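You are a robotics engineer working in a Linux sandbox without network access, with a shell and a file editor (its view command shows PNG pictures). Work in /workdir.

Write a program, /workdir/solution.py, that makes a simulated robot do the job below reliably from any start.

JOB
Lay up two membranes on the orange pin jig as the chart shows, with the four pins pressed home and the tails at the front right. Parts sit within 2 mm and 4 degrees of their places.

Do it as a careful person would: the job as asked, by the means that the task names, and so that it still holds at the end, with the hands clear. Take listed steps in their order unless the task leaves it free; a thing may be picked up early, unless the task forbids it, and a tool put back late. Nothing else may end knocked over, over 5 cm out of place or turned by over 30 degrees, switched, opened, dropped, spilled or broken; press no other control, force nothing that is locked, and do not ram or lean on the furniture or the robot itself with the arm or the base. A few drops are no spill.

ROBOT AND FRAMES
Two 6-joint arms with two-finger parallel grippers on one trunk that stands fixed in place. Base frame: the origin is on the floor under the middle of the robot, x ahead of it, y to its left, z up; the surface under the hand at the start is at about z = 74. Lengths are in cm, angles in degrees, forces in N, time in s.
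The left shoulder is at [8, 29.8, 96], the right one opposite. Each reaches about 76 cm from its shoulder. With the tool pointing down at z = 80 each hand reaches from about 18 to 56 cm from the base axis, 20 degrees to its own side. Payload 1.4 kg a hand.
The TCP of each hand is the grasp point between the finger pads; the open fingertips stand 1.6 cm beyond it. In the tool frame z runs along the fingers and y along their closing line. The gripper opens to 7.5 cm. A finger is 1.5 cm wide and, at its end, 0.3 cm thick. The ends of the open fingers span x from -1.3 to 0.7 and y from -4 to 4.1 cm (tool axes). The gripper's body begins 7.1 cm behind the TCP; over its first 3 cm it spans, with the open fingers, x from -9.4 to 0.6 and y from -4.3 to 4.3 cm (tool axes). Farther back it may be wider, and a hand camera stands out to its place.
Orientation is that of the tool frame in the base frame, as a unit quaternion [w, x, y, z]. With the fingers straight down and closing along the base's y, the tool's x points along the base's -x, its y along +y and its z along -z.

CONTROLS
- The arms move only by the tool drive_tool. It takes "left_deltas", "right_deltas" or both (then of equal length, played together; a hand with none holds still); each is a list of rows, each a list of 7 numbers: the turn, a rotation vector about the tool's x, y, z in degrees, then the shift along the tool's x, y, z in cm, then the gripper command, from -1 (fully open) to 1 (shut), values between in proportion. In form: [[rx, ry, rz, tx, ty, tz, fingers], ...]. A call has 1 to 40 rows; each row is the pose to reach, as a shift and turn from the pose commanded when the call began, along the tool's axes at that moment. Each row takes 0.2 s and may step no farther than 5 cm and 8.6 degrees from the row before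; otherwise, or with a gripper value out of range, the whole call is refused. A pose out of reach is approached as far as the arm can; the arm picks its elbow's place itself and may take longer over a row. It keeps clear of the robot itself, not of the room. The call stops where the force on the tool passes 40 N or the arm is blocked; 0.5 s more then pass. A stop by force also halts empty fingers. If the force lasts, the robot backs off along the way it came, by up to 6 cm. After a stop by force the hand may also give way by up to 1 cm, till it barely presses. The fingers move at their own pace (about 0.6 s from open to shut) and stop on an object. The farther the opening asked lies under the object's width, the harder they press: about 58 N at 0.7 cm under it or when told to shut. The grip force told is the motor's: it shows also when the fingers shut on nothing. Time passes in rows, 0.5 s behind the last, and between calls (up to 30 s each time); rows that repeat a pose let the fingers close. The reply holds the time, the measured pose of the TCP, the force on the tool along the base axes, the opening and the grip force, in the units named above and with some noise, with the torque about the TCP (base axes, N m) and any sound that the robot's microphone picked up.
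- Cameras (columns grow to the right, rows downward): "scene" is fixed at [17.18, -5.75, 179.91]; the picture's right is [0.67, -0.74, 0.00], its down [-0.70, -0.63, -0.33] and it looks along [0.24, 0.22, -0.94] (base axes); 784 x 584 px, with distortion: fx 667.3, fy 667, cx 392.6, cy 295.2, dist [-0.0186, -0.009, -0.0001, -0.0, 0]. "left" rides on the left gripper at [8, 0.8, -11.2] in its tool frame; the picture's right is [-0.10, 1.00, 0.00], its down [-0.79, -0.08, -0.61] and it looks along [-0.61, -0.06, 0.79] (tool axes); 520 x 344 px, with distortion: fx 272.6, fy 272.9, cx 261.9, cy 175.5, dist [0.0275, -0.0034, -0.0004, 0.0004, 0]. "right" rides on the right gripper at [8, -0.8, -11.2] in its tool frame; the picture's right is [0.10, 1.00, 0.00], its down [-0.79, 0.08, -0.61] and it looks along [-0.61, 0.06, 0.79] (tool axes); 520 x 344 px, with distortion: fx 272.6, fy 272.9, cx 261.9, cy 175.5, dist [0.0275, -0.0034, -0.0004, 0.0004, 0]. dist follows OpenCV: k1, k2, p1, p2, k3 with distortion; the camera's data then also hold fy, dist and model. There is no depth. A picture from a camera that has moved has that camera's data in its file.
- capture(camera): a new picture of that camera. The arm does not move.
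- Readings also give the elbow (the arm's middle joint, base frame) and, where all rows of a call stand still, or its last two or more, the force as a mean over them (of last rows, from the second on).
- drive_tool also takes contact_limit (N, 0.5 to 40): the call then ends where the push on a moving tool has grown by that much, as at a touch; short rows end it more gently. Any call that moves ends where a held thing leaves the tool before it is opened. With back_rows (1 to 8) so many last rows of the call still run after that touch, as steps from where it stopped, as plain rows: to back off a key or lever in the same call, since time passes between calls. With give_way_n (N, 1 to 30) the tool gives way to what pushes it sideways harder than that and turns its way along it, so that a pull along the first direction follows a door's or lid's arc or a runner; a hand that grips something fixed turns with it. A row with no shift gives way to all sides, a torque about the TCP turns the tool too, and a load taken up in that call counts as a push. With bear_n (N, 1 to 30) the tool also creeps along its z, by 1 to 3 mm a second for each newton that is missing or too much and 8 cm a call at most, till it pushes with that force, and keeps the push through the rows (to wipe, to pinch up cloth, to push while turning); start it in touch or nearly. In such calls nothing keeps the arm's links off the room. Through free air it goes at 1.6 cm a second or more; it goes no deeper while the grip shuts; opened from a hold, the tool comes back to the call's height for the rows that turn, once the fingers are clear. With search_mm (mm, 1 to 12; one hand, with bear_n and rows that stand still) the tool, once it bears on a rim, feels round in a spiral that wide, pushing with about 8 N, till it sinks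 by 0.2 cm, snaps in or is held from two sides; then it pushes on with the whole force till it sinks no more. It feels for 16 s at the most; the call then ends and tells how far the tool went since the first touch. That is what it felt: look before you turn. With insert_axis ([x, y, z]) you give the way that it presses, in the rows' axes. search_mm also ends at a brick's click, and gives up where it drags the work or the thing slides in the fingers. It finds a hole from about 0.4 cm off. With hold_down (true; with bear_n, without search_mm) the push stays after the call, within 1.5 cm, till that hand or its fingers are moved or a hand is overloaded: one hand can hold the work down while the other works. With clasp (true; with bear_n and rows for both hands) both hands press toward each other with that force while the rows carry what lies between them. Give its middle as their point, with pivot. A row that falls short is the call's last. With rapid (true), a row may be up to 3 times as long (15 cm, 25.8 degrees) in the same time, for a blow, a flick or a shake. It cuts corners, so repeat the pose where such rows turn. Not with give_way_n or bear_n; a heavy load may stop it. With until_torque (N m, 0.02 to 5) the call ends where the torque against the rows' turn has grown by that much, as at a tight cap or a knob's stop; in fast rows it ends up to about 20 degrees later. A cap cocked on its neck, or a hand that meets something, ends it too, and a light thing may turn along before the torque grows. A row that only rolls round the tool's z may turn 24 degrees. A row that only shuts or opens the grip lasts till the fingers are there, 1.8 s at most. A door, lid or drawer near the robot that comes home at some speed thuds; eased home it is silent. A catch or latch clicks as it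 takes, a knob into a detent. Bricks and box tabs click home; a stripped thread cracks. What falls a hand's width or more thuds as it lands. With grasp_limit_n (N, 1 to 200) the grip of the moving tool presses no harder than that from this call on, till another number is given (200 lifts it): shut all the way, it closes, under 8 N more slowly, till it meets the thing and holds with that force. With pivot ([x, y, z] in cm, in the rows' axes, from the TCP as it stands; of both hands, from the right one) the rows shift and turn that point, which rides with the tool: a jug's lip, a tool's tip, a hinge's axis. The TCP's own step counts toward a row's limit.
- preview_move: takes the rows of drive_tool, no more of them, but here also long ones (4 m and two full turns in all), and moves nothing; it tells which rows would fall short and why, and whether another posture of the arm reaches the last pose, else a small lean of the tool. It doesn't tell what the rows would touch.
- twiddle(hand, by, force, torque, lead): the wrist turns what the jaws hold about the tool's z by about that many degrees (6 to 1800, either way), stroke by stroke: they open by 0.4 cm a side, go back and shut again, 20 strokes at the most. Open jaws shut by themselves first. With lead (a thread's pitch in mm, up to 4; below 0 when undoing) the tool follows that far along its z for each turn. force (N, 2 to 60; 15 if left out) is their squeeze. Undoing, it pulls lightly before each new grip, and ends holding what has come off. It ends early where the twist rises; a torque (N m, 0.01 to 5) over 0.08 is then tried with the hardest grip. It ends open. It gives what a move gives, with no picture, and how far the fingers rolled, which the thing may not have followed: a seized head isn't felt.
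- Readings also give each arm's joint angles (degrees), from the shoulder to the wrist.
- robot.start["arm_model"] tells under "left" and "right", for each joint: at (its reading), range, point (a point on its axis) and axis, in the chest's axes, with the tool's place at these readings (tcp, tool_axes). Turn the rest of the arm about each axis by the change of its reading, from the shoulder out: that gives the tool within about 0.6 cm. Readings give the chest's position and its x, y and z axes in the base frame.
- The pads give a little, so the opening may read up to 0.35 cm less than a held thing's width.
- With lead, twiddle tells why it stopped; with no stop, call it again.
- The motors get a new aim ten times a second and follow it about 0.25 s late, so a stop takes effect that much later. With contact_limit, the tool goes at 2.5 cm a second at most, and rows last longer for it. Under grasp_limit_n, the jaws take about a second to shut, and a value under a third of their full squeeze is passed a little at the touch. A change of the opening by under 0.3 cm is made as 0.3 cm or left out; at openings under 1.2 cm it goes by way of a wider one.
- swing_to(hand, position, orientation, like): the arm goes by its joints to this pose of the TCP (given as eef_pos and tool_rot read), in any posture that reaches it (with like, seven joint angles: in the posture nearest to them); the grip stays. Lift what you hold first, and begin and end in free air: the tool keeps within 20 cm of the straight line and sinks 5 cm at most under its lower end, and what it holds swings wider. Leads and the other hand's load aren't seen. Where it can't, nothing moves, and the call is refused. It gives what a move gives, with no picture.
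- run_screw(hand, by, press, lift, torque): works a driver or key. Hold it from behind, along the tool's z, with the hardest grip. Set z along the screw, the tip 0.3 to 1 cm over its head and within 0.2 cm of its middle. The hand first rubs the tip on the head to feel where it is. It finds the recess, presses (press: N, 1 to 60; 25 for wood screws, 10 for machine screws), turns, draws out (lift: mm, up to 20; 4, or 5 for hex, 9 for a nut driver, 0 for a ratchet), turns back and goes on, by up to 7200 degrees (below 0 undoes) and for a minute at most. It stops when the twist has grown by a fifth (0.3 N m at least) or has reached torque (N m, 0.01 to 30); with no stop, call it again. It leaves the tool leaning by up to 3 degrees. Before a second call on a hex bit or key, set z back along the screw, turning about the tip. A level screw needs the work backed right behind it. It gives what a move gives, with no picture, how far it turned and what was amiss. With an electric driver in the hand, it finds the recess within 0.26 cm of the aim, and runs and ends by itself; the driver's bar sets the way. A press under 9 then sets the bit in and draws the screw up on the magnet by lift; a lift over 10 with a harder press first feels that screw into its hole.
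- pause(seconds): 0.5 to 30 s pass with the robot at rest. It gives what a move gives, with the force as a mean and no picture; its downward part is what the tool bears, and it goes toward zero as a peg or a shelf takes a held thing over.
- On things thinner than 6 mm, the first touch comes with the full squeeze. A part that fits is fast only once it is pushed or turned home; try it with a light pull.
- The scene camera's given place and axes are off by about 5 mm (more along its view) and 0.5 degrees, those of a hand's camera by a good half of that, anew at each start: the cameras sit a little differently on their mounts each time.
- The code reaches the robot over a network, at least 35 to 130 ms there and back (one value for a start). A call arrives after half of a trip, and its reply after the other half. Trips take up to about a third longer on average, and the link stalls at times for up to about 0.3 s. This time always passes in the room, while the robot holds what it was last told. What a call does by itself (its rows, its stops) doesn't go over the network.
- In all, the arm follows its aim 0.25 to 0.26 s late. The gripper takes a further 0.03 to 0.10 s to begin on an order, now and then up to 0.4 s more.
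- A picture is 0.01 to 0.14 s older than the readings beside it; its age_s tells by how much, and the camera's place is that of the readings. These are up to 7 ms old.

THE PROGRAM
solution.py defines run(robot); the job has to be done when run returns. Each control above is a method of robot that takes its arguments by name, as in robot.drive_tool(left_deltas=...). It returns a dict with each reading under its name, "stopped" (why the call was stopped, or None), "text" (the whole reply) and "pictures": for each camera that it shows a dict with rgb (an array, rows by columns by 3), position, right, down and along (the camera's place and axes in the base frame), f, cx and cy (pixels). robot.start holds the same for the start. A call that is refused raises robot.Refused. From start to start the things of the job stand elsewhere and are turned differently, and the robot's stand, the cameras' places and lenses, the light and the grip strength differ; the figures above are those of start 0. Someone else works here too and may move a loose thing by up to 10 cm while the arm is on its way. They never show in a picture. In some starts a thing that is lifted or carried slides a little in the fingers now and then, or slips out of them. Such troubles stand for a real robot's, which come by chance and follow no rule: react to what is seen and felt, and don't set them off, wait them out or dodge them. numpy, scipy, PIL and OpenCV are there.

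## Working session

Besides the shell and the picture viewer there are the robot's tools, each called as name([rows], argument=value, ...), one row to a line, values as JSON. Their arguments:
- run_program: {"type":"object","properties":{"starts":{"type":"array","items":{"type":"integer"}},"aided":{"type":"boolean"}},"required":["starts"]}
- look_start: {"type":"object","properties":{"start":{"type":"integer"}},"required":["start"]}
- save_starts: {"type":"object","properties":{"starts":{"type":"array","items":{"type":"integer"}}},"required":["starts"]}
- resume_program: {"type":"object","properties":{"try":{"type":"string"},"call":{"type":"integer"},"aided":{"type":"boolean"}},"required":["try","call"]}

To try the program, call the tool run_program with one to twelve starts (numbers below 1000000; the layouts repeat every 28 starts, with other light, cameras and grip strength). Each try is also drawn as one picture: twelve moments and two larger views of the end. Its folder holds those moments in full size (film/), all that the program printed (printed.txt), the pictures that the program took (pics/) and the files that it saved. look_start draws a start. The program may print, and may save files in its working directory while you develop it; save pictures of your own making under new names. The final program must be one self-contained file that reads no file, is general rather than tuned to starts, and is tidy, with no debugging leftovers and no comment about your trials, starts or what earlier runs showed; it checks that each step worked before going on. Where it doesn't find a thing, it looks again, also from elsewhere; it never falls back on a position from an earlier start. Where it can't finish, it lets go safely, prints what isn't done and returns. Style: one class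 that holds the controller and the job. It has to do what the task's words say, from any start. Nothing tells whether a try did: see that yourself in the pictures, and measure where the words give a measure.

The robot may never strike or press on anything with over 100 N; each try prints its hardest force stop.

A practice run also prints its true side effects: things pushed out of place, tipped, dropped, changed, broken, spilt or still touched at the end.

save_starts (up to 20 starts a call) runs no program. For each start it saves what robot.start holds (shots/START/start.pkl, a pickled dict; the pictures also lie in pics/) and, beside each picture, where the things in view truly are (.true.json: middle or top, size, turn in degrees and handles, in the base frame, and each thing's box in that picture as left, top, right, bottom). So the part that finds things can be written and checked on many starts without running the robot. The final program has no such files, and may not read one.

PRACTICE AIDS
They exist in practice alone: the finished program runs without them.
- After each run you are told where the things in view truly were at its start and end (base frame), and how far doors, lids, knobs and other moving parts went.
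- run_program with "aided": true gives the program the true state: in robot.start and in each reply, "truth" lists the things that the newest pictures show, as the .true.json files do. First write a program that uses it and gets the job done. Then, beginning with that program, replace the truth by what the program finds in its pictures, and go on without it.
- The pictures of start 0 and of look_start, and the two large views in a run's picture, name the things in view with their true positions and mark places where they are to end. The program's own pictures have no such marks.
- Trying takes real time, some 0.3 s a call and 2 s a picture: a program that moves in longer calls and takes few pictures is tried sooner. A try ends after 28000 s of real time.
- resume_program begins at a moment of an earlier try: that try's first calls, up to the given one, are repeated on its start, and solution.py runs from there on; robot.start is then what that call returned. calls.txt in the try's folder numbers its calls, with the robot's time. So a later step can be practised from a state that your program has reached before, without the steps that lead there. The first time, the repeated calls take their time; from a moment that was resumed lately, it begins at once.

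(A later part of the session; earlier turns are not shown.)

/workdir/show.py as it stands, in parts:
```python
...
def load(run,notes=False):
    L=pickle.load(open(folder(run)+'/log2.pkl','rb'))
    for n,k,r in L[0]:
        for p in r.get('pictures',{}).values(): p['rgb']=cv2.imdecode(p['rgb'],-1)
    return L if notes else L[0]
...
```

run_program(starts=[1108,1115,1116,1117,1118,1119,1120,1121,1122,1123,1124,1125], aided=true)

```text
start 1108: the program ran to its end; ended at 394 s after 292 calls; force stops 0; side effects: none; picture: runs/076_start1108/film.png
truly, at the start (base frame, cm): pin jig middle [38.5, 9.0, 74.6], turned -90.0 degrees; clear keypad film middle [21.9, 37.2, 76.0], turned -96.0 degrees; green keypad film middle [30.9, 36.2, 76.0], turned -96.0 degrees; white spacer film middle [40.0, 37.2, 76.0], turned -96.0 degrees; white spacer film middle [24.1, -20.8, 76.0], turned -71.0 degrees; clear keypad film middle [33.2, -19.7, 76.0], turned -71.0 degrees; green keypad film middle [41.7, -16.8, 76.0], turned -71.0 degrees; register pin middle [22.2, 14.7, 75.7], turned -85.0 degrees; register pin middle [22.5, 11.3, 75.7], turned -85.0 degrees; register pin middle [22.8, 7.9, 75.7], turned -85.0 degrees; register pin middle [23.1, 4.5, 75.7], turned -85.0 degrees; film rest middle [32.6, -17.9, 75.0], turned -71.0 degrees; film rest middle [31.1, 38.1, 75.0], turned -96.0 degrees; pin block middle [22.7, 9.6, 74.6], turned -85.0 degrees; lay-up chart middle [60.8, 15.3, 87.3], turned -90.0 degrees
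truly, at the end (base frame, cm): pin jig middle [38.5, 9.0, 74.6], turned -90.0 degrees; clear keypad film middle [42.7, 8.3, 75.4], turned -90.0 degrees; green keypad film middle [42.8, 8.3, 75.2], turned -90.0 degrees; white spacer film middle [42.8, 10.2, 75.3], turned -90.0 degrees; white spacer film middle [34.3, 10.2, 75.3], turned -90.0 degrees; clear keypad film middle [34.3, 8.3, 75.4], turned -90.0 degrees; green keypad film middle [34.3, 8.3, 75.2], turned -90.0 degrees; register pin middle [35.6, 2.3, 75.7], turned -83.0 degrees; register pin middle [44.0, 2.3, 75.7], turned -40.0 degrees; register pin middle [35.6, 18.1, 75.7], turned -22.0 degrees; register pin middle [44.1, 18.1, 75.7], turned -32.0 degrees; film rest middle [31.0, 38.1, 75.0], turned -96.0 degrees; film rest middle [32.6, -17.9, 75.0], turned -71.0 degrees; door lever middle [-1.1, 77.2, 102.1], turned to -0.0 degrees (shut 0.0, open 40.0); pin block middle [22.6, 9.6, 74.6], turned -85.0 degrees
truly, parts that move: door lever turns from 0 (shut) to 40 (open) degrees: -0 at the start, -0 to -0 on the way, -0 at the end

start 1115: the program ran to its end; ended at 418 s after 303 calls; force stops 0; side effects: none; picture: runs/076_start1115/film.png
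truly, at the start (base frame, cm): pin jig middle [48.5, 19.0, 74.6], turned -90.0 degrees; clear keypad film middle [37.9, 52.0, 76.0], turned -106.0 degrees; green keypad film middle [46.6, 49.5, 76.0], turned -106.0 degrees; white spacer film middle [55.7, 48.8, 76.0], turned -106.0 degrees; white spacer film middle [37.1, -12.6, 76.0], turned -74.0 degrees; clear keypad film middle [46.3, -12.0, 76.0], turned -74.0 degrees; green keypad film middle [54.9, -9.5, 76.0], turned -74.0 degrees; register pin middle [35.3, 16.6, 75.7], turned -98.0 degrees; register pin middle [34.8, 13.2, 75.7], turned -98.0 degrees; register pin middle [34.3, 9.9, 75.7], turned -98.0 degrees; register pin middle [33.9, 6.5, 75.7], turned -98.0 degrees; pin block middle [34.6, 11.6, 74.6], turned -98.0 degrees; film rest middle [45.8, -10.1, 75.0], turned -74.0 degrees
truly, at the end (base frame, cm): pin jig middle [48.5, 19.0, 74.6], turned -90.0 degrees; clear keypad film middle [52.7, 18.2, 75.4], turned -90.0 degrees; green keypad film middle [52.8, 18.2, 75.2], turned -90.0 degrees; white spacer film middle [44.3, 20.1, 75.3], turned -90.0 degrees; white spacer film middle [52.8, 20.1, 75.3], turned -90.0 degrees; clear keypad film middle [44.3, 18.2, 75.4], turned -90.0 degrees; green keypad film middle [44.3, 18.3, 75.2], turned -90.0 degrees; register pin middle [45.6, 28.1, 75.7], turned -84.0 degrees; register pin middle [54.0, 12.3, 75.7], turned -112.0 degrees; register pin middle [45.6, 12.3, 75.7], turned -108.0 degrees; film rest middle [47.1, 51.3, 75.0], turned -106.0 degrees; pin block middle [34.6, 11.8, 74.6], turned -98.0 degrees; film rest middle [43.4, -11.3, 75.0], turned -75.0 degrees

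start 1116: the program ran to its end; ended at 324 s after 264 calls; force stops 0; side effects: none; picture: runs/076_start1116/film.png
truly, at the start (base frame, cm): pin jig middle [45.8, 7.0, 74.6], turned -90.0 degrees; clear keypad film middle [31.0, 33.7, 76.0], turned -88.0 degrees; green keypad film middle [40.0, 34.0, 76.0], turned -88.0 degrees; white spacer film middle [49.0, 36.2, 76.0], turned -88.0 degrees; white spacer film middle [37.3, -19.0, 76.0], turned -114.0 degrees; clear keypad film middle [44.7, -24.5, 76.0], turned -114.0 degrees; green keypad film middle [52.9, -28.2, 76.0], turned -114.0 degrees; register pin middle [30.8, 8.1, 75.7], turned -85.0 degrees; register pin middle [31.1, 4.7, 75.7], turned -85.0 degrees; register pin middle [31.4, 1.4, 75.7], turned -85.0 degrees; register pin middle [31.6, -2.0, 75.7], turned -85.0 degrees; pin block middle [31.2, 3.0, 74.6], turned -85.0 degrees; film rest middle [45.5, -22.7, 75.0], turned -114.0 degrees; film rest middle [40.0, 35.9, 75.0], turned -88.0 degrees; lay-up chart middle [68.8, 13.6, 87.3], turned -83.0 degrees
truly, at the end (base frame, cm): pin jig middle [45.8, 6.9, 74.6], turned -90.0 degrees; clear keypad film middle [50.0, 6.3, 75.4], turned -90.0 degrees; green keypad film middle [49.9, 6.2, 75.2], turned -90.0 degrees; white spacer film middle [50.1, 8.1, 75.3], turned -90.0 degrees; white spacer film middle [41.6, 8.2, 75.3], turned -91.0 degrees; clear keypad film middle [41.6, 6.2, 75.4], turned -91.0 degrees; green keypad film middle [41.6, 6.2, 75.2], turned -90.0 degrees; register pin middle [51.3, 16.0, 75.7], turned -107.0 degrees; register pin middle [51.3, 0.2, 75.7], turned -74.0 degrees; register pin middle [42.9, 16.0, 75.7], turned -103.0 degrees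; register pin middle [42.9, 0.2, 75.7], turned -117.0 degrees; film rest middle [40.0, 35.9, 75.0], turned -88.0 degrees; film rest middle [45.5, -22.7, 75.0], turned -114.0 degrees

start 1117: the program ran to its end; ended at 696 s after 507 calls; force stops 0; side effects: none; picture: runs/076_start1117/film.png
truly, at the start (base frame, cm): pin jig middle [47.1, 5.0, 74.6], turned 92.0 degrees; clear keypad film middle [34.7, 33.6, 76.0], turned -89.0 degrees; green keypad film middle [43.7, 33.7, 76.0], turned -89.0 degrees; white spacer film middle [52.7, 35.7, 76.0], turned -89.0 degrees; white spacer film middle [35.6, -22.4, 76.0], turned -82.0 degrees; clear keypad film middle [44.8, -23.0, 76.0], turned -82.0 degrees; green keypad film middle [53.7, -21.7, 76.0], turned -82.0 degrees; register pin middle [34.0, 9.5, 75.5], turned -38.0 degrees; register pin middle [33.2, 0.4, 75.7], turned -86.0 degrees; register pin middle [33.4, -3.0, 75.7], turned -86.0 degrees; register pin middle [33.7, -6.4, 75.7], turned -86.0 degrees; film rest middle [44.6, -21.1, 75.0], turned -82.0 degrees; pin block middle [33.3, -1.3, 74.6], turned -86.0 degrees; film rest middle [43.7, 35.6, 75.0], turned -89.0 degrees; lay-up chart middle [76.2, -5.7, 87.3], turned -92.0 degrees
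truly, at the end (base frame, cm): pin jig middle [47.1, 5.3, 74.6], turned -91.0 degrees; clear keypad film middle [51.2, 4.5, 75.4], turned -91.0 degrees; green keypad film middle [51.2, 4.5, 75.2], turned -91.0 degrees; white spacer film middle [51.2, 6.4, 75.3], turned -91.0 degrees; white spacer film middle [42.9, 6.6, 75.3], turned -91.0 degrees; clear keypad film middle [42.8, 4.7, 75.4], turned -91.0 degrees; green keypad film middle [42.8, 4.7, 75.2], turned -91.0 degrees; register pin middle [44.0, -1.3, 75.7], turned 152.0 degrees; register pin middle [52.4, -1.5, 75.7], turned 68.0 degrees; register pin middle [44.3, 14.5, 75.7], turned 106.0 degrees; register pin middle [52.7, 14.3, 75.7], turned 116.0 degrees; film rest middle [43.7, 35.6, 75.0], turned -89.0 degrees; film rest middle [44.6, -21.1, 75.0], turned -82.0 degrees

start 1118: the program ran to its end; ended at 359 s after 269 calls; force stops 0; side effects: none; picture: runs/076_start1118/film.png
truly, at the start (base frame, cm): pin jig middle [38.5, 9.0, 74.6], turned -90.0 degrees; clear keypad film middle [31.5, 35.2, 76.0], turned -74.0 degrees; green keypad film middle [40.2, 37.7, 76.0], turned -74.0 degrees; white spacer film middle [48.3, 41.9, 76.0], turned -74.0 degrees; white spacer film middle [32.8, -20.6, 76.0], turned -96.0 degrees; clear keypad film middle [41.6, -23.3, 76.0], turned -96.0 degrees; green keypad film middle [50.6, -24.2, 76.0], turned -96.0 degrees; register pin middle [23.5, 9.7, 75.7], turned -88.0 degrees; register pin middle [23.6, 6.3, 75.7], turned -88.0 degrees; register pin middle [23.7, 2.9, 75.7], turned -88.0 degrees; register pin middle [23.8, -0.5, 75.7], turned -88.0 degrees; film rest middle [41.8, -21.5, 75.0], turned -96.0 degrees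; pin block middle [23.6, 4.6, 74.6], turned -88.0 degrees; film rest middle [39.7, 39.5, 75.0], turned -74.0 degrees; lay-up chart middle [66.5, 10.0, 87.3], turned -91.0 degrees
truly, at the end (base frame, cm): pin jig middle [38.5, 9.0, 74.6], turned -90.0 degrees; clear keypad film middle [42.8, 8.3, 75.4], turned -90.0 degrees; green keypad film middle [42.8, 8.3, 75.2], turned -90.0 degrees; white spacer film middle [42.8, 10.2, 75.3], turned -90.0 degrees; white spacer film middle [34.4, 10.2, 75.3], turned -90.0 degrees; clear keypad film middle [34.3, 8.3, 75.4], turned -90.0 degrees; green keypad film middle [34.4, 8.3, 75.2], turned -90.0 degrees; register pin middle [35.7, 18.1, 75.7], turned -31.0 degrees; register pin middle [35.6, 2.3, 75.7], turned -48.0 degrees; register pin middle [44.1, 18.1, 75.7], turned -32.0 degrees; register pin middle [44.1, 2.3, 75.7], turned -49.0 degrees; film rest middle [39.7, 39.5, 75.0], turned -74.0 degrees; film rest middle [41.8, -21.5, 75.0], turned -96.0 degrees; digital scale tare button middle [46.2, -80.5, 97.9], slid to -0.0 (shut 0.0, open 0.2); digital scale middle [54.8, -75.0, 96.9], turned -90.0 degrees; door lever middle [-1.1, 77.2, 102.1], turned to -0.0 degrees (shut 0.0, open 40.0)
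truly, parts that move: door lever turns from 0 (shut) to 40 (open) degrees: -0 at the start, -0 to -0 on the way, -0 at the end; digital scale tare button slides from 0 (shut) to 2 (open) mm: -0 at the start, -0 to -0 on the way, -0 at the end

start 1119: the program ran to its end; ended at 461 s after 352 calls; force stops 0; side effects: none; picture: runs/076_start1119/film.png
truly, at the start (base frame, cm): pin jig middle [48.5, 14.0, 74.6], turned -90.0 degrees; clear keypad film middle [38.8, 47.9, 76.0], turned -126.0 degrees; green keypad film middle [46.1, 42.5, 76.0], turned -126.0 degrees; white spacer film middle [54.4, 38.7, 76.0], turned -126.0 degrees; white spacer film middle [41.2, -18.4, 76.0], turned -81.0 degrees; clear keypad film middle [50.4, -18.9, 76.0], turned -81.0 degrees; green keypad film middle [59.3, -17.5, 76.0], turned -81.0 degrees; register pin middle [34.8, 12.1, 75.7], turned -107.0 degrees; register pin middle [33.8, 8.8, 75.7], turned -107.0 degrees; register pin middle [32.8, 5.6, 75.7], turned -107.0 degrees; register pin middle [31.8, 2.3, 75.7], turned -107.0 degrees; pin block middle [33.3, 7.2, 74.6], turned -107.0 degrees; film rest middle [47.2, 44.1, 75.0], turned -126.0 degrees; lay-up chart middle [74.2, 17.2, 87.3], turned -89.0 degrees; film rest middle [50.1, -17.0, 75.0], turned -81.0 degrees
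truly, at the end (base frame, cm): pin jig middle [48.5, 14.0, 74.6], turned -90.0 degrees; clear keypad film middle [52.8, 13.3, 75.4], turned -90.0 degrees; green keypad film middle [52.8, 13.3, 75.2], turned -90.0 degrees; white spacer film middle [52.8, 15.2, 75.3], turned -90.0 degrees; white spacer film middle [44.4, 15.3, 75.3], turned -90.0 degrees; clear keypad film middle [44.4, 13.4, 75.4], turned -90.0 degrees; green keypad film middle [44.4, 13.4, 75.2], turned -90.0 degrees; register pin middle [54.0, 23.1, 75.7], turned -91.0 degrees; register pin middle [54.0, 7.3, 75.7], turned -108.0 degrees; register pin middle [45.7, 7.3, 75.7], turned -123.0 degrees; register pin middle [45.7, 23.1, 75.7], turned -97.0 degrees; film rest middle [47.2, 44.1, 75.0], turned -126.0 degrees; door lever middle [8.9, 82.2, 102.1], turned to -0.0 degrees (shut 0.0, open 40.0); film rest middle [50.1, -17.0, 75.0], turned -81.0 degrees; pin block middle [33.2, 7.3, 74.6], turned -107.0 degrees
truly, parts that move: door lever turns from 0 (shut) to 40 (open) degrees: -0 at the start, -0 to -0 on the way, -0 at the end

start 1120: the program ran to its end; ended at 393 s after 327 calls; force stops 0; side effects: none; picture: runs/076_start1120/film.png
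truly, at the start (base frame, cm): pin jig middle [48.5, 19.0, 74.6], turned -90.0 degrees; clear keypad film middle [38.9, 49.0, 76.0], turned -115.0 degrees; green keypad film middle [47.1, 45.2, 76.0], turned -115.0 degrees; white spacer film middle [56.0, 43.2, 76.0], turned -115.0 degrees; white spacer film middle [39.5, -14.5, 76.0], turned -80.0 degrees; clear keypad film middle [48.6, -14.7, 76.0], turned -80.0 degrees; green keypad film middle [57.5, -13.1, 76.0], turned -80.0 degrees; register pin middle [31.4, 26.9, 75.7], turned -90.0 degrees; register pin middle [31.4, 23.5, 75.7], turned -90.0 degrees; register pin middle [31.4, 20.1, 75.7], turned -90.0 degrees; register pin middle [31.4, 16.7, 75.7], turned -90.0 degrees; pin block middle [31.4, 21.8, 74.6], turned -90.0 degrees; film rest middle [47.9, 46.9, 75.0], turned -115.0 degrees; lay-up chart middle [73.7, 24.9, 87.3], turned -90.0 degrees; film rest middle [48.3, -12.9, 75.0], turned -80.0 degrees; digital scale middle [64.8, -65.0, 96.9], turned -90.0 degrees
truly, at the end (base frame, cm): pin jig middle [44.4, 17.5, 74.6], turned -89.0 degrees; clear keypad film middle [48.7, 16.9, 75.4], turned -89.0 degrees; green keypad film middle [48.7, 16.8, 75.2], turned -89.0 degrees; white spacer film middle [48.7, 18.8, 75.3], turned -89.0 degrees; white spacer film middle [40.2, 18.6, 75.3], turned -89.0 degrees; clear keypad film middle [40.3, 16.8, 75.4], turned -89.0 degrees; green keypad film middle [40.3, 16.7, 75.2], turned -89.0 degrees; register pin middle [49.8, 26.7, 75.7], turned -86.0 degrees; register pin middle [50.1, 10.9, 75.7], turned -111.0 degrees; register pin middle [41.4, 26.5, 75.7], turned -84.0 degrees; register pin middle [41.7, 10.8, 75.7], turned -102.0 degrees; film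 rest middle [47.8, 46.9, 75.0], turned -115.0 degrees; pin block middle [31.5, 21.9, 74.6], turned -90.0 degrees; digital scale tare button middle [56.2, -70.5, 97.9], slid to -0.0 (shut 0.0, open 0.2); digital scale middle [64.8, -65.0, 96.9], turned -90.0 degrees
truly, parts that move: door lever turns from 0 (shut) to 40 (open) degrees: -0 at the start, -0 to -0 on the way, -0 at the end; digital scale tare button slides from 0 (shut) to 2 (open) mm: -0 at the start, -0 to -0 on the way, -0 at the end

start 1121: the program ran to its end; ended at 577 s after 381 calls; force stops 0; side effects: none; picture: runs/076_start1121/film.png
truly, at the start (base frame, cm): pin jig middle [53.5, -1.0, 74.6], turned -90.0 degrees; clear keypad film middle [38.1, 28.1, 76.0], turned -82.0 degrees; green keypad film middle [47.0, 29.4, 76.0], turned -82.0 degrees; white spacer film middle [55.7, 32.5, 76.0], turned -82.0 degrees; white spacer film middle [41.7, -27.5, 76.0], turned -99.0 degrees; clear keypad film middle [50.3, -30.9, 76.0], turned -99.0 degrees; green keypad film middle [59.1, -32.4, 76.0], turned -99.0 degrees; register pin middle [37.2, 6.4, 75.7], turned -95.0 degrees; register pin middle [37.0, 3.0, 75.7], turned -95.0 degrees; register pin middle [36.7, -0.4, 75.7], turned -95.0 degrees; register pin middle [36.4, -3.8, 75.7], turned -95.0 degrees; pin block middle [36.8, 1.3, 74.6], turned -95.0 degrees; film rest middle [46.8, 31.3, 75.0], turned -82.0 degrees; film rest middle [50.6, -29.0, 75.0], turned -99.0 degrees
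truly, at the end (base frame, cm): pin jig middle [53.6, -1.0, 74.6], turned -90.0 degrees; clear keypad film middle [70.9, -54.1, 74.0], turned 118.0 degrees; green keypad film middle [49.3, -1.7, 75.2], turned -90.0 degrees; white spacer film middle [65.3, -6.8, 81.8], turned 169.0 degrees; white spacer film middle [49.3, 0.2, 75.3], turned -90.0 degrees; clear keypad film middle [49.3, -1.6, 75.4], turned -90.0 degrees; green keypad film middle [59.4, -0.7, 78.1], turned -97.0 degrees; register pin middle [59.1, 8.1, 75.8], turned -108.0 degrees; register pin middle [50.7, 8.1, 75.7], turned -105.0 degrees; register pin middle [50.6, -7.7, 75.7], turned -69.0 degrees; register pin middle [59.0, -7.6, 75.8], turned -75.0 degrees; film rest middle [46.8, 31.3, 75.0], turned -82.0 degrees; film rest middle [48.1, -29.0, 75.0], turned -100.0 degrees
Stopped: could not find: clear
Not done: clear films to lay: 1

start 1122: the program ran to its end; ended at 758 s after 555 calls; force stops 0; side effects: none; picture: runs/076_start1122/film.png
truly, at the start (base frame, cm): pin jig middle [52.9, 2.2, 74.6], turned 103.0 degrees; clear keypad film middle [37.5, 29.6, 76.0], turned -83.0 degrees; green keypad film middle [46.4, 30.6, 76.0], turned -83.0 degrees; white spacer film middle [55.2, 33.6, 76.0], turned -83.0 degrees; white spacer film middle [33.4, -27.0, 76.0], turned -83.0 degrees; clear keypad film middle [42.6, -27.8, 76.0], turned -83.0 degrees; green keypad film middle [51.5, -26.7, 76.0], turned -83.0 degrees; register pin middle [32.2, 10.4, 75.7], turned -82.0 degrees; register pin middle [32.7, 7.1, 75.7], turned -82.0 degrees; register pin middle [33.2, 3.7, 75.7], turned -82.0 degrees; register pin middle [36.8, -9.1, 75.5], turned -173.0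 degrees; pin block middle [32.9, 5.4, 74.6], turned -82.0 degrees; film rest middle [42.3, -25.9, 75.0], turned -83.0 degrees; film rest middle [46.2, 32.5, 75.0], turned -83.0 degrees
truly, at the end (base frame, cm): pin jig middle [50.0, 2.4, 74.6], turned -88.0 degrees; clear keypad film middle [54.2, 1.8, 75.4], turned -88.0 degrees; green keypad film middle [54.1, 1.7, 75.2], turned -88.0 degrees; white spacer film middle [54.1, 3.7, 75.3], turned -88.0 degrees; white spacer film middle [45.8, 3.4, 75.3], turned -88.0 degrees; clear keypad film middle [45.8, 1.5, 75.4], turned -88.0 degrees; green keypad film middle [45.8, 1.5, 75.2], turned -88.0 degrees; register pin middle [55.7, -4.2, 75.7], turned 49.0 degrees; register pin middle [46.8, 11.4, 75.7], turned 103.0 degrees; register pin middle [55.1, 11.6, 75.7], turned 102.0 degrees; register pin middle [47.3, -4.4, 75.7], turned 24.0 degrees; door lever middle [8.9, 72.2, 102.1], turned to -0.0 degrees (shut 0.0, open 40.0); film rest middle [46.2, 32.5, 75.0], turned -83.0 degrees; film rest middle [42.3, -25.9, 75.0], turned -83.0 degrees
truly, parts that move: door lever turns from 0 (shut) to 40 (open) degrees: -0 at the start, -0 to -0 on the way, -0 at the end

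start 1123: the program ran to its end; ended at 397 s after 320 calls; force stops 0; side effects: none; picture: runs/076_start1123/film.png
truly, at the start (base frame, cm): pin jig middle [43.5, 9.0, 74.6], turned -90.0 degrees; clear keypad film middle [29.4, 36.8, 76.0], turned -89.0 degrees; green keypad film middle [38.4, 37.0, 76.0], turned -89.0 degrees; white spacer film middle [47.4, 39.1, 76.0], turned -89.0 degrees; white spacer film middle [36.1, -18.6, 76.0], turned -103.0 degrees; clear keypad film middle [44.4, -22.5, 76.0], turned -103.0 degrees; green keypad film middle [53.2, -24.5, 76.0], turned -103.0 degrees; register pin middle [29.2, 17.0, 75.7], turned -87.0 degrees; register pin middle [29.3, 13.6, 75.7], turned -87.0 degrees; register pin middle [29.5, 10.2, 75.7], turned -87.0 degrees; register pin middle [29.7, 6.8, 75.7], turned -87.0 degrees; pin block middle [29.4, 11.9, 74.6], turned -87.0 degrees; film rest middle [38.4, 38.9, 75.0], turned -89.0 degrees; film rest middle [44.9, -20.6, 75.0], turned -103.0 degrees; lay-up chart middle [71.7, 17.2, 87.3], turned -87.0 degrees
truly, at the end (base frame, cm): pin jig middle [41.5, 5.9, 74.6], turned -88.0 degrees; clear keypad film middle [45.7, 5.4, 75.4], turned -88.0 degrees; green keypad film middle [45.8, 5.4, 75.2], turned -88.0 degrees; white spacer film middle [37.3, 7.0, 75.3], turned -88.0 degrees; white spacer film middle [45.6, 7.3, 75.3], turned -88.0 degrees; clear keypad film middle [37.3, 5.0, 75.4], turned -88.0 degrees; green keypad film middle [37.3, 5.1, 75.2], turned -88.0 degrees; register pin middle [38.8, -0.9, 75.7], turned -78.0 degrees; register pin middle [46.6, 15.2, 75.7], turned -65.0 degrees; register pin middle [47.3, -0.6, 75.7], turned -76.0 degrees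; register pin middle [38.2, 14.9, 75.7], turned -58.0 degrees; film rest middle [38.4, 38.9, 75.0], turned -89.0 degrees; pin block middle [29.3, 11.9, 74.6], turned -87.0 degrees; film rest middle [44.9, -20.6, 75.0], turned -103.0 degrees
truly, parts that move: door lever turns from 0 (shut) to 40 (open) degrees: -0 at the start, -0 to -0 on the way, -0 at the end

start 1124: the program ran to its end; ended at 408 s after 295 calls; force stops 0; side effects: none; picture: runs/076_start1124/film.png
truly, at the start (base frame, cm): pin jig middle [38.5, 19.0, 74.6], turned -90.0 degrees; clear keypad film middle [24.3, 49.3, 76.0], turned -107.0 degrees; green keypad film middle [32.9, 46.7, 76.0], turned -107.0 degrees; white spacer film middle [42.1, 45.9, 76.0], turned -107.0 degrees; white spacer film middle [33.4, -5.7, 76.0], turned -90.0 degrees; clear keypad film middle [42.4, -7.6, 76.0], turned -90.0 degrees; green keypad film middle [51.4, -7.5, 76.0], turned -90.0 degrees; register pin middle [23.8, 12.6, 75.7], turned -87.0 degrees; register pin middle [24.0, 9.2, 75.7], turned -87.0 degrees; register pin middle [24.2, 5.9, 75.7], turned -87.0 degrees; register pin middle [24.4, 2.5, 75.7], turned -87.0 degrees; pin block middle [24.1, 7.5, 74.6], turned -87.0 degrees; film rest middle [42.4, -5.7, 75.0], turned -90.0 degrees; film rest middle [33.5, 48.5, 75.0], turned -107.0 degrees; lay-up chart middle [66.3, 14.9, 87.3], turned -89.0 degrees
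truly, at the end (base frame, cm): pin jig middle [38.5, 19.0, 74.6], turned -90.0 degrees; clear keypad film middle [42.7, 18.3, 75.4], turned -90.0 degrees; green keypad film middle [42.7, 18.3, 75.2], turned -90.0 degrees; white spacer film middle [42.7, 20.2, 75.3], turned -90.0 degrees; white spacer film middle [34.4, 20.2, 75.3], turned -90.0 degrees; clear keypad film middle [34.4, 18.3, 75.4], turned -90.0 degrees; green keypad film middle [34.3, 18.2, 75.2], turned -90.0 degrees; register pin middle [35.6, 12.3, 75.7], turned -27.0 degrees; register pin middle [44.0, 12.3, 75.7], turned -35.0 degrees; register pin middle [35.6, 28.1, 75.7], turned -8.0 degrees; register pin middle [44.0, 28.1, 75.7], turned -18.0 degrees; film rest middle [33.5, 48.5, 75.0], turned -107.0 degrees; digital scale middle [54.8, -65.0, 96.9], turned -90.0 degrees; pin block middle [24.2, 7.6, 74.6], turned -87.0 degrees

start 1125: the program ran to its end; ended at 414 s after 300 calls; force stops 0; side effects: none; picture: runs/076_start1125/film.png
truly, at the start (base frame, cm): pin jig middle [43.5, 9.0, 74.6], turned -90.0 degrees; clear keypad film middle [30.2, 38.9, 76.0], turned -104.0 degrees; green keypad film middle [39.0, 36.7, 76.0], turned -104.0 degrees; white spacer film middle [48.2, 36.4, 76.0], turned -104.0 degrees; white spacer film middle [41.0, -21.4, 76.0], turned -97.0 degrees; clear keypad film middle [49.7, -24.3, 76.0], turned -97.0 degrees; green keypad film middle [58.7, -25.3, 76.0], turned -97.0 degrees; register pin middle [28.6, 13.2, 75.7], turned -82.0 degrees; register pin middle [29.0, 9.9, 75.7], turned -82.0 degrees; register pin middle [29.5, 6.5, 75.7], turned -82.0 degrees; register pin middle [29.9, 3.1, 75.7], turned -82.0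 degrees; pin block middle [29.2, 8.2, 74.6], turned -82.0 degrees; film rest middle [39.4, 38.6, 75.0], turned -104.0 degrees; film rest middle [50.0, -22.4, 75.0], turned -97.0 degrees; lay-up chart middle [70.0, 14.4, 87.3], turned -94.0 degrees
truly, at the end (base frame, cm): pin jig middle [43.5, 9.0, 74.6], turned -90.0 degrees; clear keypad film middle [47.7, 8.2, 75.4], turned -90.0 degrees; green keypad film middle [47.7, 8.3, 75.2], turned -90.0 degrees; white spacer film middle [47.7, 10.2, 75.3], turned -90.0 degrees; white spacer film middle [39.4, 10.2, 75.3], turned -90.0 degrees; clear keypad film middle [39.3, 8.3, 75.4], turned -90.0 degrees; green keypad film middle [39.3, 8.3, 75.2], turned -90.0 degrees; register pin middle [40.6, 2.3, 75.7], turned -78.0 degrees; register pin middle [40.7, 18.1, 75.7], turned -61.0 degrees; register pin middle [49.0, 2.3, 75.7], turned -72.0 degrees; register pin middle [49.0, 18.1, 75.7], turned -95.0 degrees; film rest middle [39.4, 38.6, 75.0], turned -104.0 degrees; door lever middle [3.9, 77.2, 102.1], turned to -0.0 degrees (shut 0.0, open 40.0); film rest middle [47.6, -23.5, 75.0], turned -96.0 degrees; pin block middle [29.2, 8.2, 74.6], turned -82.0 degrees; digital scale tare button middle [51.2, -80.5, 97.9], slid to -0.0 (shut 0.0, open 0.2)
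truly, parts that move: door lever turns from 0 (shut) to 40 (open) degrees: -0 at the start, -0 to -0 on the way, -0 at the end; digital scale tare button slides from 0 (shut) to 2 (open) mm: -0 at the start, -0 to -0 on the way, -0 at the end
```

```bash
cd /workdir; python3 chk.py 76; grep -v " load \| measure .* fit" runs/076_start1121/out.txt | cut -c1-200 | sed -n '/film plan/,$p' | tail -110
```

```text
076_start1108 290 cpu 78 pecks 5 plans 7 holes 22 213:oor 215:oor 226:oor
076_start1115 301 cpu 113 pecks 4 plans 6 holes 27 151:ease-rest
076_start1116 262 cpu 50 pecks 4 plans 6 holes 23 
076_start1117 505 cpu 71 pecks 8 plans 6 holes 28 45:empty 108:examine-pin 108:examine-fallen 111:examine-pin 111:examine-fallen
076_start1118 267 cpu 57 pecks 4 plans 6 holes 24 
076_start1119 350 cpu 100 pecks 4 plans 8 holes 30 147:mf 149:ease-rest 159:mf 205:slipped-green 208:notlaid 210:notlaid 212:notlaid
076_start1120 325 cpu 64 pecks 4 plans 6 holes 29 144:ease-rest 155:ease-jig
076_start1121 379 cpu 176 pecks 7 plans 6 holes 30 159:ease-rest 314:notlaid 316:notlaid 318:notlaid 320:mf 322:mf 324:mf 326:notlaid 328:notlaid 330:notlaid 332:mf 334:mf 336:mf 339:notlaid 341:notlaid 343:notlaid 344:mf 346:mf 348:mf Traceback (most recent call last): Not done: clear films to lay: 1
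076_start1122 553 cpu 98 pecks 5 plans 6 holes 33 89:empty 132:examine-pin 132:examine-fallen 136:examine-pin 136:examine-fallen
076_start1123 318 cpu 75 pecks 7 plans 7 holes 28 217:ease-jig
076_start1124 293 cpu 107 pecks 5 plans 6 holes 25 161:mf
076_start1125 298 cpu 93 pecks 4 plans 8 holes 26 147:ease-rest
133 film plan green left 0 (0, 0.85, 0, 28, 0, False) False 2.8
141 approached 2 0.10 0.09 [ 0.28 -0.06  0.22] False [0.2, -0.3, 1.3]
148 holes [-0.41  0.04  5.4  -0.41  0.13  5.54]
150 holes [-0.13  0.06  2.69 -0.13  0.15  2.79]
152 holes [-0.01 -0.04  2.62 -0.01  0.    2.58]
154 holes [ 0.05 -0.    1.51  0.05  0.03  1.49]
159 laid green fit 0.92 [ 0.06 -0.16 -0.09] 1.79 None 
159 ease rest [-4.3  0. ] 11.637261895202752
159 stroke clear right [0.   4.09 0.25] [-5.  0.] 2.2
168 approached 3 -0.01 0.05 [ 0.08 -0.29  0.15] False [-7.2, -0.5, 1.5]
170   force [4.1, 0.0, 15.2]
172 pull [-3.07 -0.05  0.06] -0.4
172 film plan green right 1 (5, 0.55, 0, -10, 5, False) False 9.4
179 approached 2 0.04 0.18 [0.19 0.49 0.4 ] False [0.6, -0.5, 2.2]
186 holes [0.22 0.61 5.78 0.22 0.64 5.73]
188 holes [ 0.2  -0.1   2.36  0.2  -0.07  2.43]
190 holes [ 0.04 -0.18  2.14  0.04 -0.22  2.22]
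192 holes [-0.06  0.08  2.67 -0.06  0.03  2.71]
194 holes [-0.09  0.19  2.15 -0.09  0.14  2.15]
196 holes [-0.12  0.04  1.71 -0.12  0.09  1.71]
201 laid green fit 0.90 [ 0.11 -0.17 -0.09] 1.59 None 
201 film plan white right 0 (0, 0.85, 180, 28, 0, False) False 2.8
207 approached 2 0.10 0.05 [-0.1  -0.24 -0.28] False [0.7, -0.4, 2.7]
214 holes [ 0.62 -0.48  5.49  0.61 -0.25  5.77]
216 holes [0.14 0.12 2.65 0.14 0.12 2.54]
218 holes [0.05 0.17 2.72 0.05 0.12 2.7 ]
220 holes [ 0.05  0.    1.28  0.05 -0.06  1.35]
225 laid white fit 0.91 [ 0.16 -0.12  0.11] inf None 
225 film plan white left 1 (-5, 0.85, 180, -20, 5, False) False 8.7
236 approached 4 0.04 0.17 [ 0.12  0.13 -0.08] False [-5.6, -3.6, 2.4]
243 holes [-0.46 -0.43  5.77 -0.46 -0.34  5.52]
245 holes [-0.05  0.1   2.73 -0.05  0.15  2.64]
247 holes [ 0.02 -0.11  1.58  0.02 -0.06  1.62]
252 laid white fit 0.94 [0.11 0.01 0.02] inf None 
252 film plan clear right 0 (0, 0.85, 180, 28, 0, False) False 2.8
259 approached 2 -0.02 0.12 [ 0.06 -0.11 -0.2 ] False [0.1, 0.6, 1.2]
266 holes [ 0.71 -0.32  5.57  0.71 -0.21  6.01]
268 holes [0.31 0.31 2.33 0.31 0.23 2.43]
270 holes [ 0.1  -0.13  2.16  0.1  -0.13  2.25]
272 holes [-0.09  0.03  1.74 -0.09  0.05  1.72]
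274 holes [-0.04 -0.01  1.36 -0.04 -0.01  1.38]
279 laid clear fit 0.77 [ 0.22 -0.16  0.22] 1.65 None 
279 film plan clear left 1 (-5, 0.55, 180, -20, 0, False) False 8.2
288 approached 3 0.05 0.05 [-0.35  0.1  -0.2 ] False [-2.5, -2.9, 1.5]
295 holes [-0.1  -0.59  5.64 -0.1  -0.56  5.46]
297 holes [-0.18 -0.2   2.57 -0.18 -0.06  2.59]
299 holes [-0.16  0.03  2.71 -0.16  0.16  2.68]
301 holes [0.13 0.17 2.99 0.13 0.22 2.73]
303 holes [ 0.04 -0.28  2.03  0.04 -0.35  2.12]
305 holes [0.1  0.07 2.89 0.1  0.   2.95]
307 holes [ 0.04  0.01  2.12  0.04 -0.02  2.15]
309 holes [-0.02 -0.04  1.66 -0.02 -0.07  1.77]
   # 310 drive_tool ['heard: thud']
314 laid clear fit 0.63 0.83 []
316 laid clear fit 0.66 nan []
318 laid clear fit 0.60 0.89 []
320 measure failed left clear None
322 measure failed left clear None
324 measure failed left clear None
326 laid clear fit 0.63 0.88 []
328 laid clear fit 0.68 nan []
330 laid clear fit 0.60 0.90 []
332 measure failed left clear None
334 measure failed left clear None
336 measure failed left clear None
339 laid clear fit 0.61 0.89 []
341 laid clear fit 0.67 0.86 []
343 laid clear fit 0.62 0.90 []
344 measure failed right clear None
346 measure failed right clear None
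348 measure failed right clear None
350 survey clear (np.float64(0.43), np.float64(1.0), array([ 69.68, -23.69,  75.04]), 87.61427755352479)
352 survey clear (np.float64(0.33), np.float64(0.83), array([36.6, 34.3, 72.7]), 98.24402788585984)
354 survey clear (np.float64(0.3), np.float64(0.76), array([69.5 ,  2.03, 75.3 ]), 86.3627917175328)
357 survey clear (np.float64(0.27), np.float64(0.52), array([24.48, 18.75, 80.57]), -97.90680082887356)
359 survey clear (np.float64(0.37), np.float64(0.76), array([ 64.11, -15.  ,  79.15]), 91.63753816373494)
362 survey clear None
364 survey clear None
367 survey clear (np.float64(0.3), np.float64(0.84), array([ 30.47, -62.17,  75.54]), 91.20059626095939)
369 survey clear (np.float64(0.29), np.float64(0.92), array([ 70.26, -30.34,  77.7 ]), 177.05395395165922)
372 survey clear None
374 survey clear (np.float64(0.47), np.float64(0.38), array([63.4 , -1.72, 81.32]), -100.04345567346003)
377 survey clear None
379 survey clear (np.float64(0.49), np.float64(0.87), array([ 69.8 , -17.6 ,  76.85]), -86.74594527489904)
Stopped: could not find: clear
Traceback (most recent call last):
  File "solution.py", line 1927, in run
    step()
    ~~~~^^
  File "solution.py", line 1910, in work
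    self.lay_film(kind)
    ~~~~~~~~~~~~~^^^^^^
  File "solution.py", line 1856, in lay_film
    self.look_around(kind)
    ~~~~~~~~~~~~~~~~^^^^^^
  File "solution.py", line 965, in look_around
    raise RuntimeError("could not find: " + ", ".join(lost))
RuntimeError: could not find: clear
Not done: clear films to lay: 1
cpu 176
```

View /workdir/runs/076_start1121/film.png

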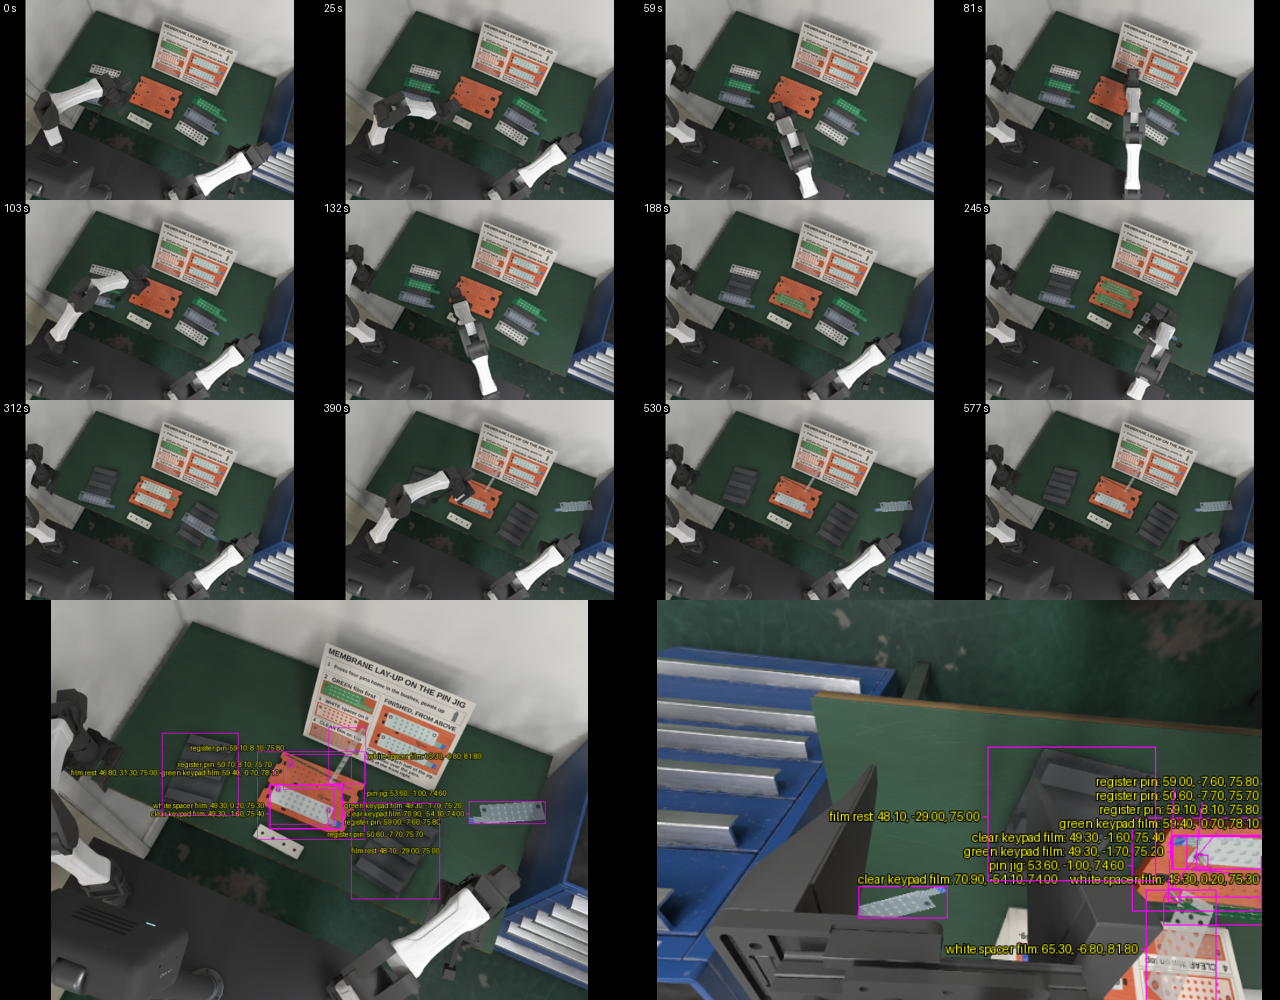

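```bash
cd /workdir && python3 -c "
from show import *
L=load('76_1121')
for i in range(303,315):
    r=L[i][2]
    print(i,L[i][0],{k:v for k,v in L[i][1].items() if 'deltas' not in k}, r.get('t'),r.get('left_eef_pos'),r.get('left_force'),r.get('left_width'),r.get('left_gripper_force'))
    t=r.get('truth')
    if t and L[i][0]=='capture' or i==310: print('    ',[(e['name'][:5],np.round(e['centre'],2).tolist(),e.get('yaw'),e.get('tilt')) for e in t if e['centre'][0]>55 and 'film' in e['name'] or 'regi' in e['name']])
print(L[310][2]['text'][:900]); print(L[310][1])
"; python3 show.py 76_1121 2 1.4 305 307 309 314; grep -c thud runs/0[5-7]*/out.txt | grep -v ":0"
```

```text
303 capture {'camera': 'left'} None None None None None
     [('clear', [57.5, -1.7, 77.1], -90.0, 9), ('white', [57.8, 0.3, 75.3], -90.0, 0), ('green', [57.8, -1.6, 75.2], -90.0, 0), ('regis', [59.1, 8.1, 75.7], -108.0, 0), ('regis', [50.7, 8.1, 75.7], -105.0, 0), ('regis', [50.6, -7.7, 75.7], -69.0, 1), ('regis', [59.1, -7.7, 75.7], -69.0, 0)]
304 drive_tool {} 374.8 [58.12, 6.13, 78.74] [-1.3, 0.0, -1.4] 5.57 9.1
305 capture {'camera': 'left'} None None None None None
     [('clear', [57.8, -1.8, 77.9], -90.0, 10), ('white', [57.8, 0.3, 75.3], -90.0, 0), ('green', [57.8, -1.6, 75.2], -90.0, 0), ('regis', [59.1, 8.1, 75.7], -108.0, 0), ('regis', [50.7, 8.1, 75.7], -105.0, 0), ('regis', [50.6, -7.7, 75.7], -69.0, 1), ('regis', [59.1, -7.7, 75.7], -69.0, 0)]
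306 drive_tool {} 376.6 [58.05, 6.19, 77.87] [-7.5, 1.1, 0.9] 5.57 8.9
307 capture {'camera': 'left'} None None None None None
     [('clear', [57.8, -1.7, 77.1], -90.0, 10), ('white', [57.8, 0.3, 75.3], -90.0, 0), ('green', [57.8, -1.6, 75.2], -90.0, 0), ('regis', [59.1, 8.1, 75.7], -108.0, 0), ('regis', [50.7, 8.1, 75.7], -105.0, 0), ('regis', [50.6, -7.7, 75.7], -69.0, 1), ('regis', [59.1, -7.7, 75.7], -69.0, 0)]
308 drive_tool {} 378.1 [58.0, 6.24, 77.38] [3.9, -1.6, 1.7] 5.57 9.0
309 capture {'camera': 'left'} None None None None None
     [('clear', [57.7, -1.7, 76.7], -90.0, 11), ('white', [57.8, 0.2, 75.3], -90.0, 0), ('green', [57.8, -1.7, 75.2], -90.0, 0), ('regis', [59.1, 8.1, 75.7], -108.0, 0), ('regis', [50.7, 8.1, 75.7], -105.0, 0), ('regis', [50.6, -7.7, 75.7], -69.0, 1), ('regis', [59.1, -7.7, 75.7], -69.0, 0)]
310 drive_tool {} 380.1 [58.24, 5.3, 78.27] [8.7, -4.0, 2.6] 6.56 0.0
     [('clear', [70.9, -54.1, 74.0], 118.0, 180), ('white', [57.3, -0.6, 87.8], -95.0, 52), ('green', [57.3, -0.5, 79.8], -94.0, 25), ('regis', [59.1, 8.2, 75.7], -108.0, 5), ('regis', [50.7, 8.1, 75.7], -105.0, 0), ('regis', [50.6, -7.7, 75.7], -69.0, 1), ('regis', [59.0, -7.6, 75.8], -75.0, 5)]
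311 drive_tool {} 381.3 [58.1, 6.11, 80.03] [-4.6, 0.4, -0.8] 6.56 0.1
312 drive_tool {} 382.3 [58.06, 6.11, 83.78] [0.4, -1.3, -2.6] 6.56 0.0
313 drive_tool {} 386.4 [44.45, 5.97, 88.6] [-4.1, 3.7, -2.1] 7.46 0.1
314 capture {'camera': 'left'} None None None None None
     [('clear', [70.9, -54.1, 74.0], 118.0, 180), ('white', [65.3, -6.8, 81.8], 169.0, 88), ('green', [59.4, -0.7, 78.1], -97.0, 63), ('regis', [59.1, 8.1, 75.8], -108.0, 4), ('regis', [50.7, 8.1, 75.7], -105.0, 0), ('regis', [50.6, -7.7, 75.7], -69.0, 1), ('regis', [59.0, -7.6, 75.8], -75.0, 4)]
t: 380.1
left_eef_pos: [58.24, 5.3, 78.27]
left_tool_rot: [-0.099, -0.689, 0.691, -0.197]
left_force: [8.7, -4.0, 2.6]
left_mean force: [4.44, -2.28, 2.46]
left_wrist_torque: [0.33, 0.06, 0.05]
left_width: 6.56
left_gripper_force: 0.0
left_joint angles: [15.5, 66.4, 0.0, 55.6, 43.2, 69.0, 108.0]
left_elbow: [31.22, 22.99, 106.6]
right_eef_pos: [26.54, -45.44, 98.0]
right_tool_rot: [-0.002, -0.025, 1.0, -0.008]
right_force: [0.5, 0.5, -0.4]
right_mean force: [-0.38, 0.53, -0.09]
right_wrist_torque: [-0.04, -0.05, -0.05]
right_width: 7.46
right_gripper_force: 0.1
right_joint angles: [-30.9, 4.0, 0.0, 100.5, 75.1, 90.8, -33.8]
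right_elbow: [9.31, -31.99, 122.3]
left joints allow a turn about the tool's z of: [40.0, -10.0]
chest position: [-0.02, -0.0, 96.01]
chest axes: [[1.0, 0.0, 0.0001], [0.0, 1.0, 0.0001], [-0.0001, -0.0001, 1.0]]
heard: thud
{'left_deltas': [[7.252784832901294e-15, 3.0601416672336937e-15, -3.704594465616227e-15, -3.552713678800501e-15, 0.0, 1.4210854715202004e-14, -0.76], [7.252784832901294e-15, 3.0601416672336937e-15, -3.704594465616227e-15, -3.552713678800501e-15, 0.0, 1.4210854715202004e-14, -0.76], [7.252784832901294e-15, 3.0601416672336937e-15, -3.704594465616227e-15, -3.552713678800501e-15, 0.0, 1.4210854715202004e-14, -0.76]]}
runs/052_start24/out.txt:1
runs/053_start22/out.txt:1
runs/076_start1121/out.txt:1
```

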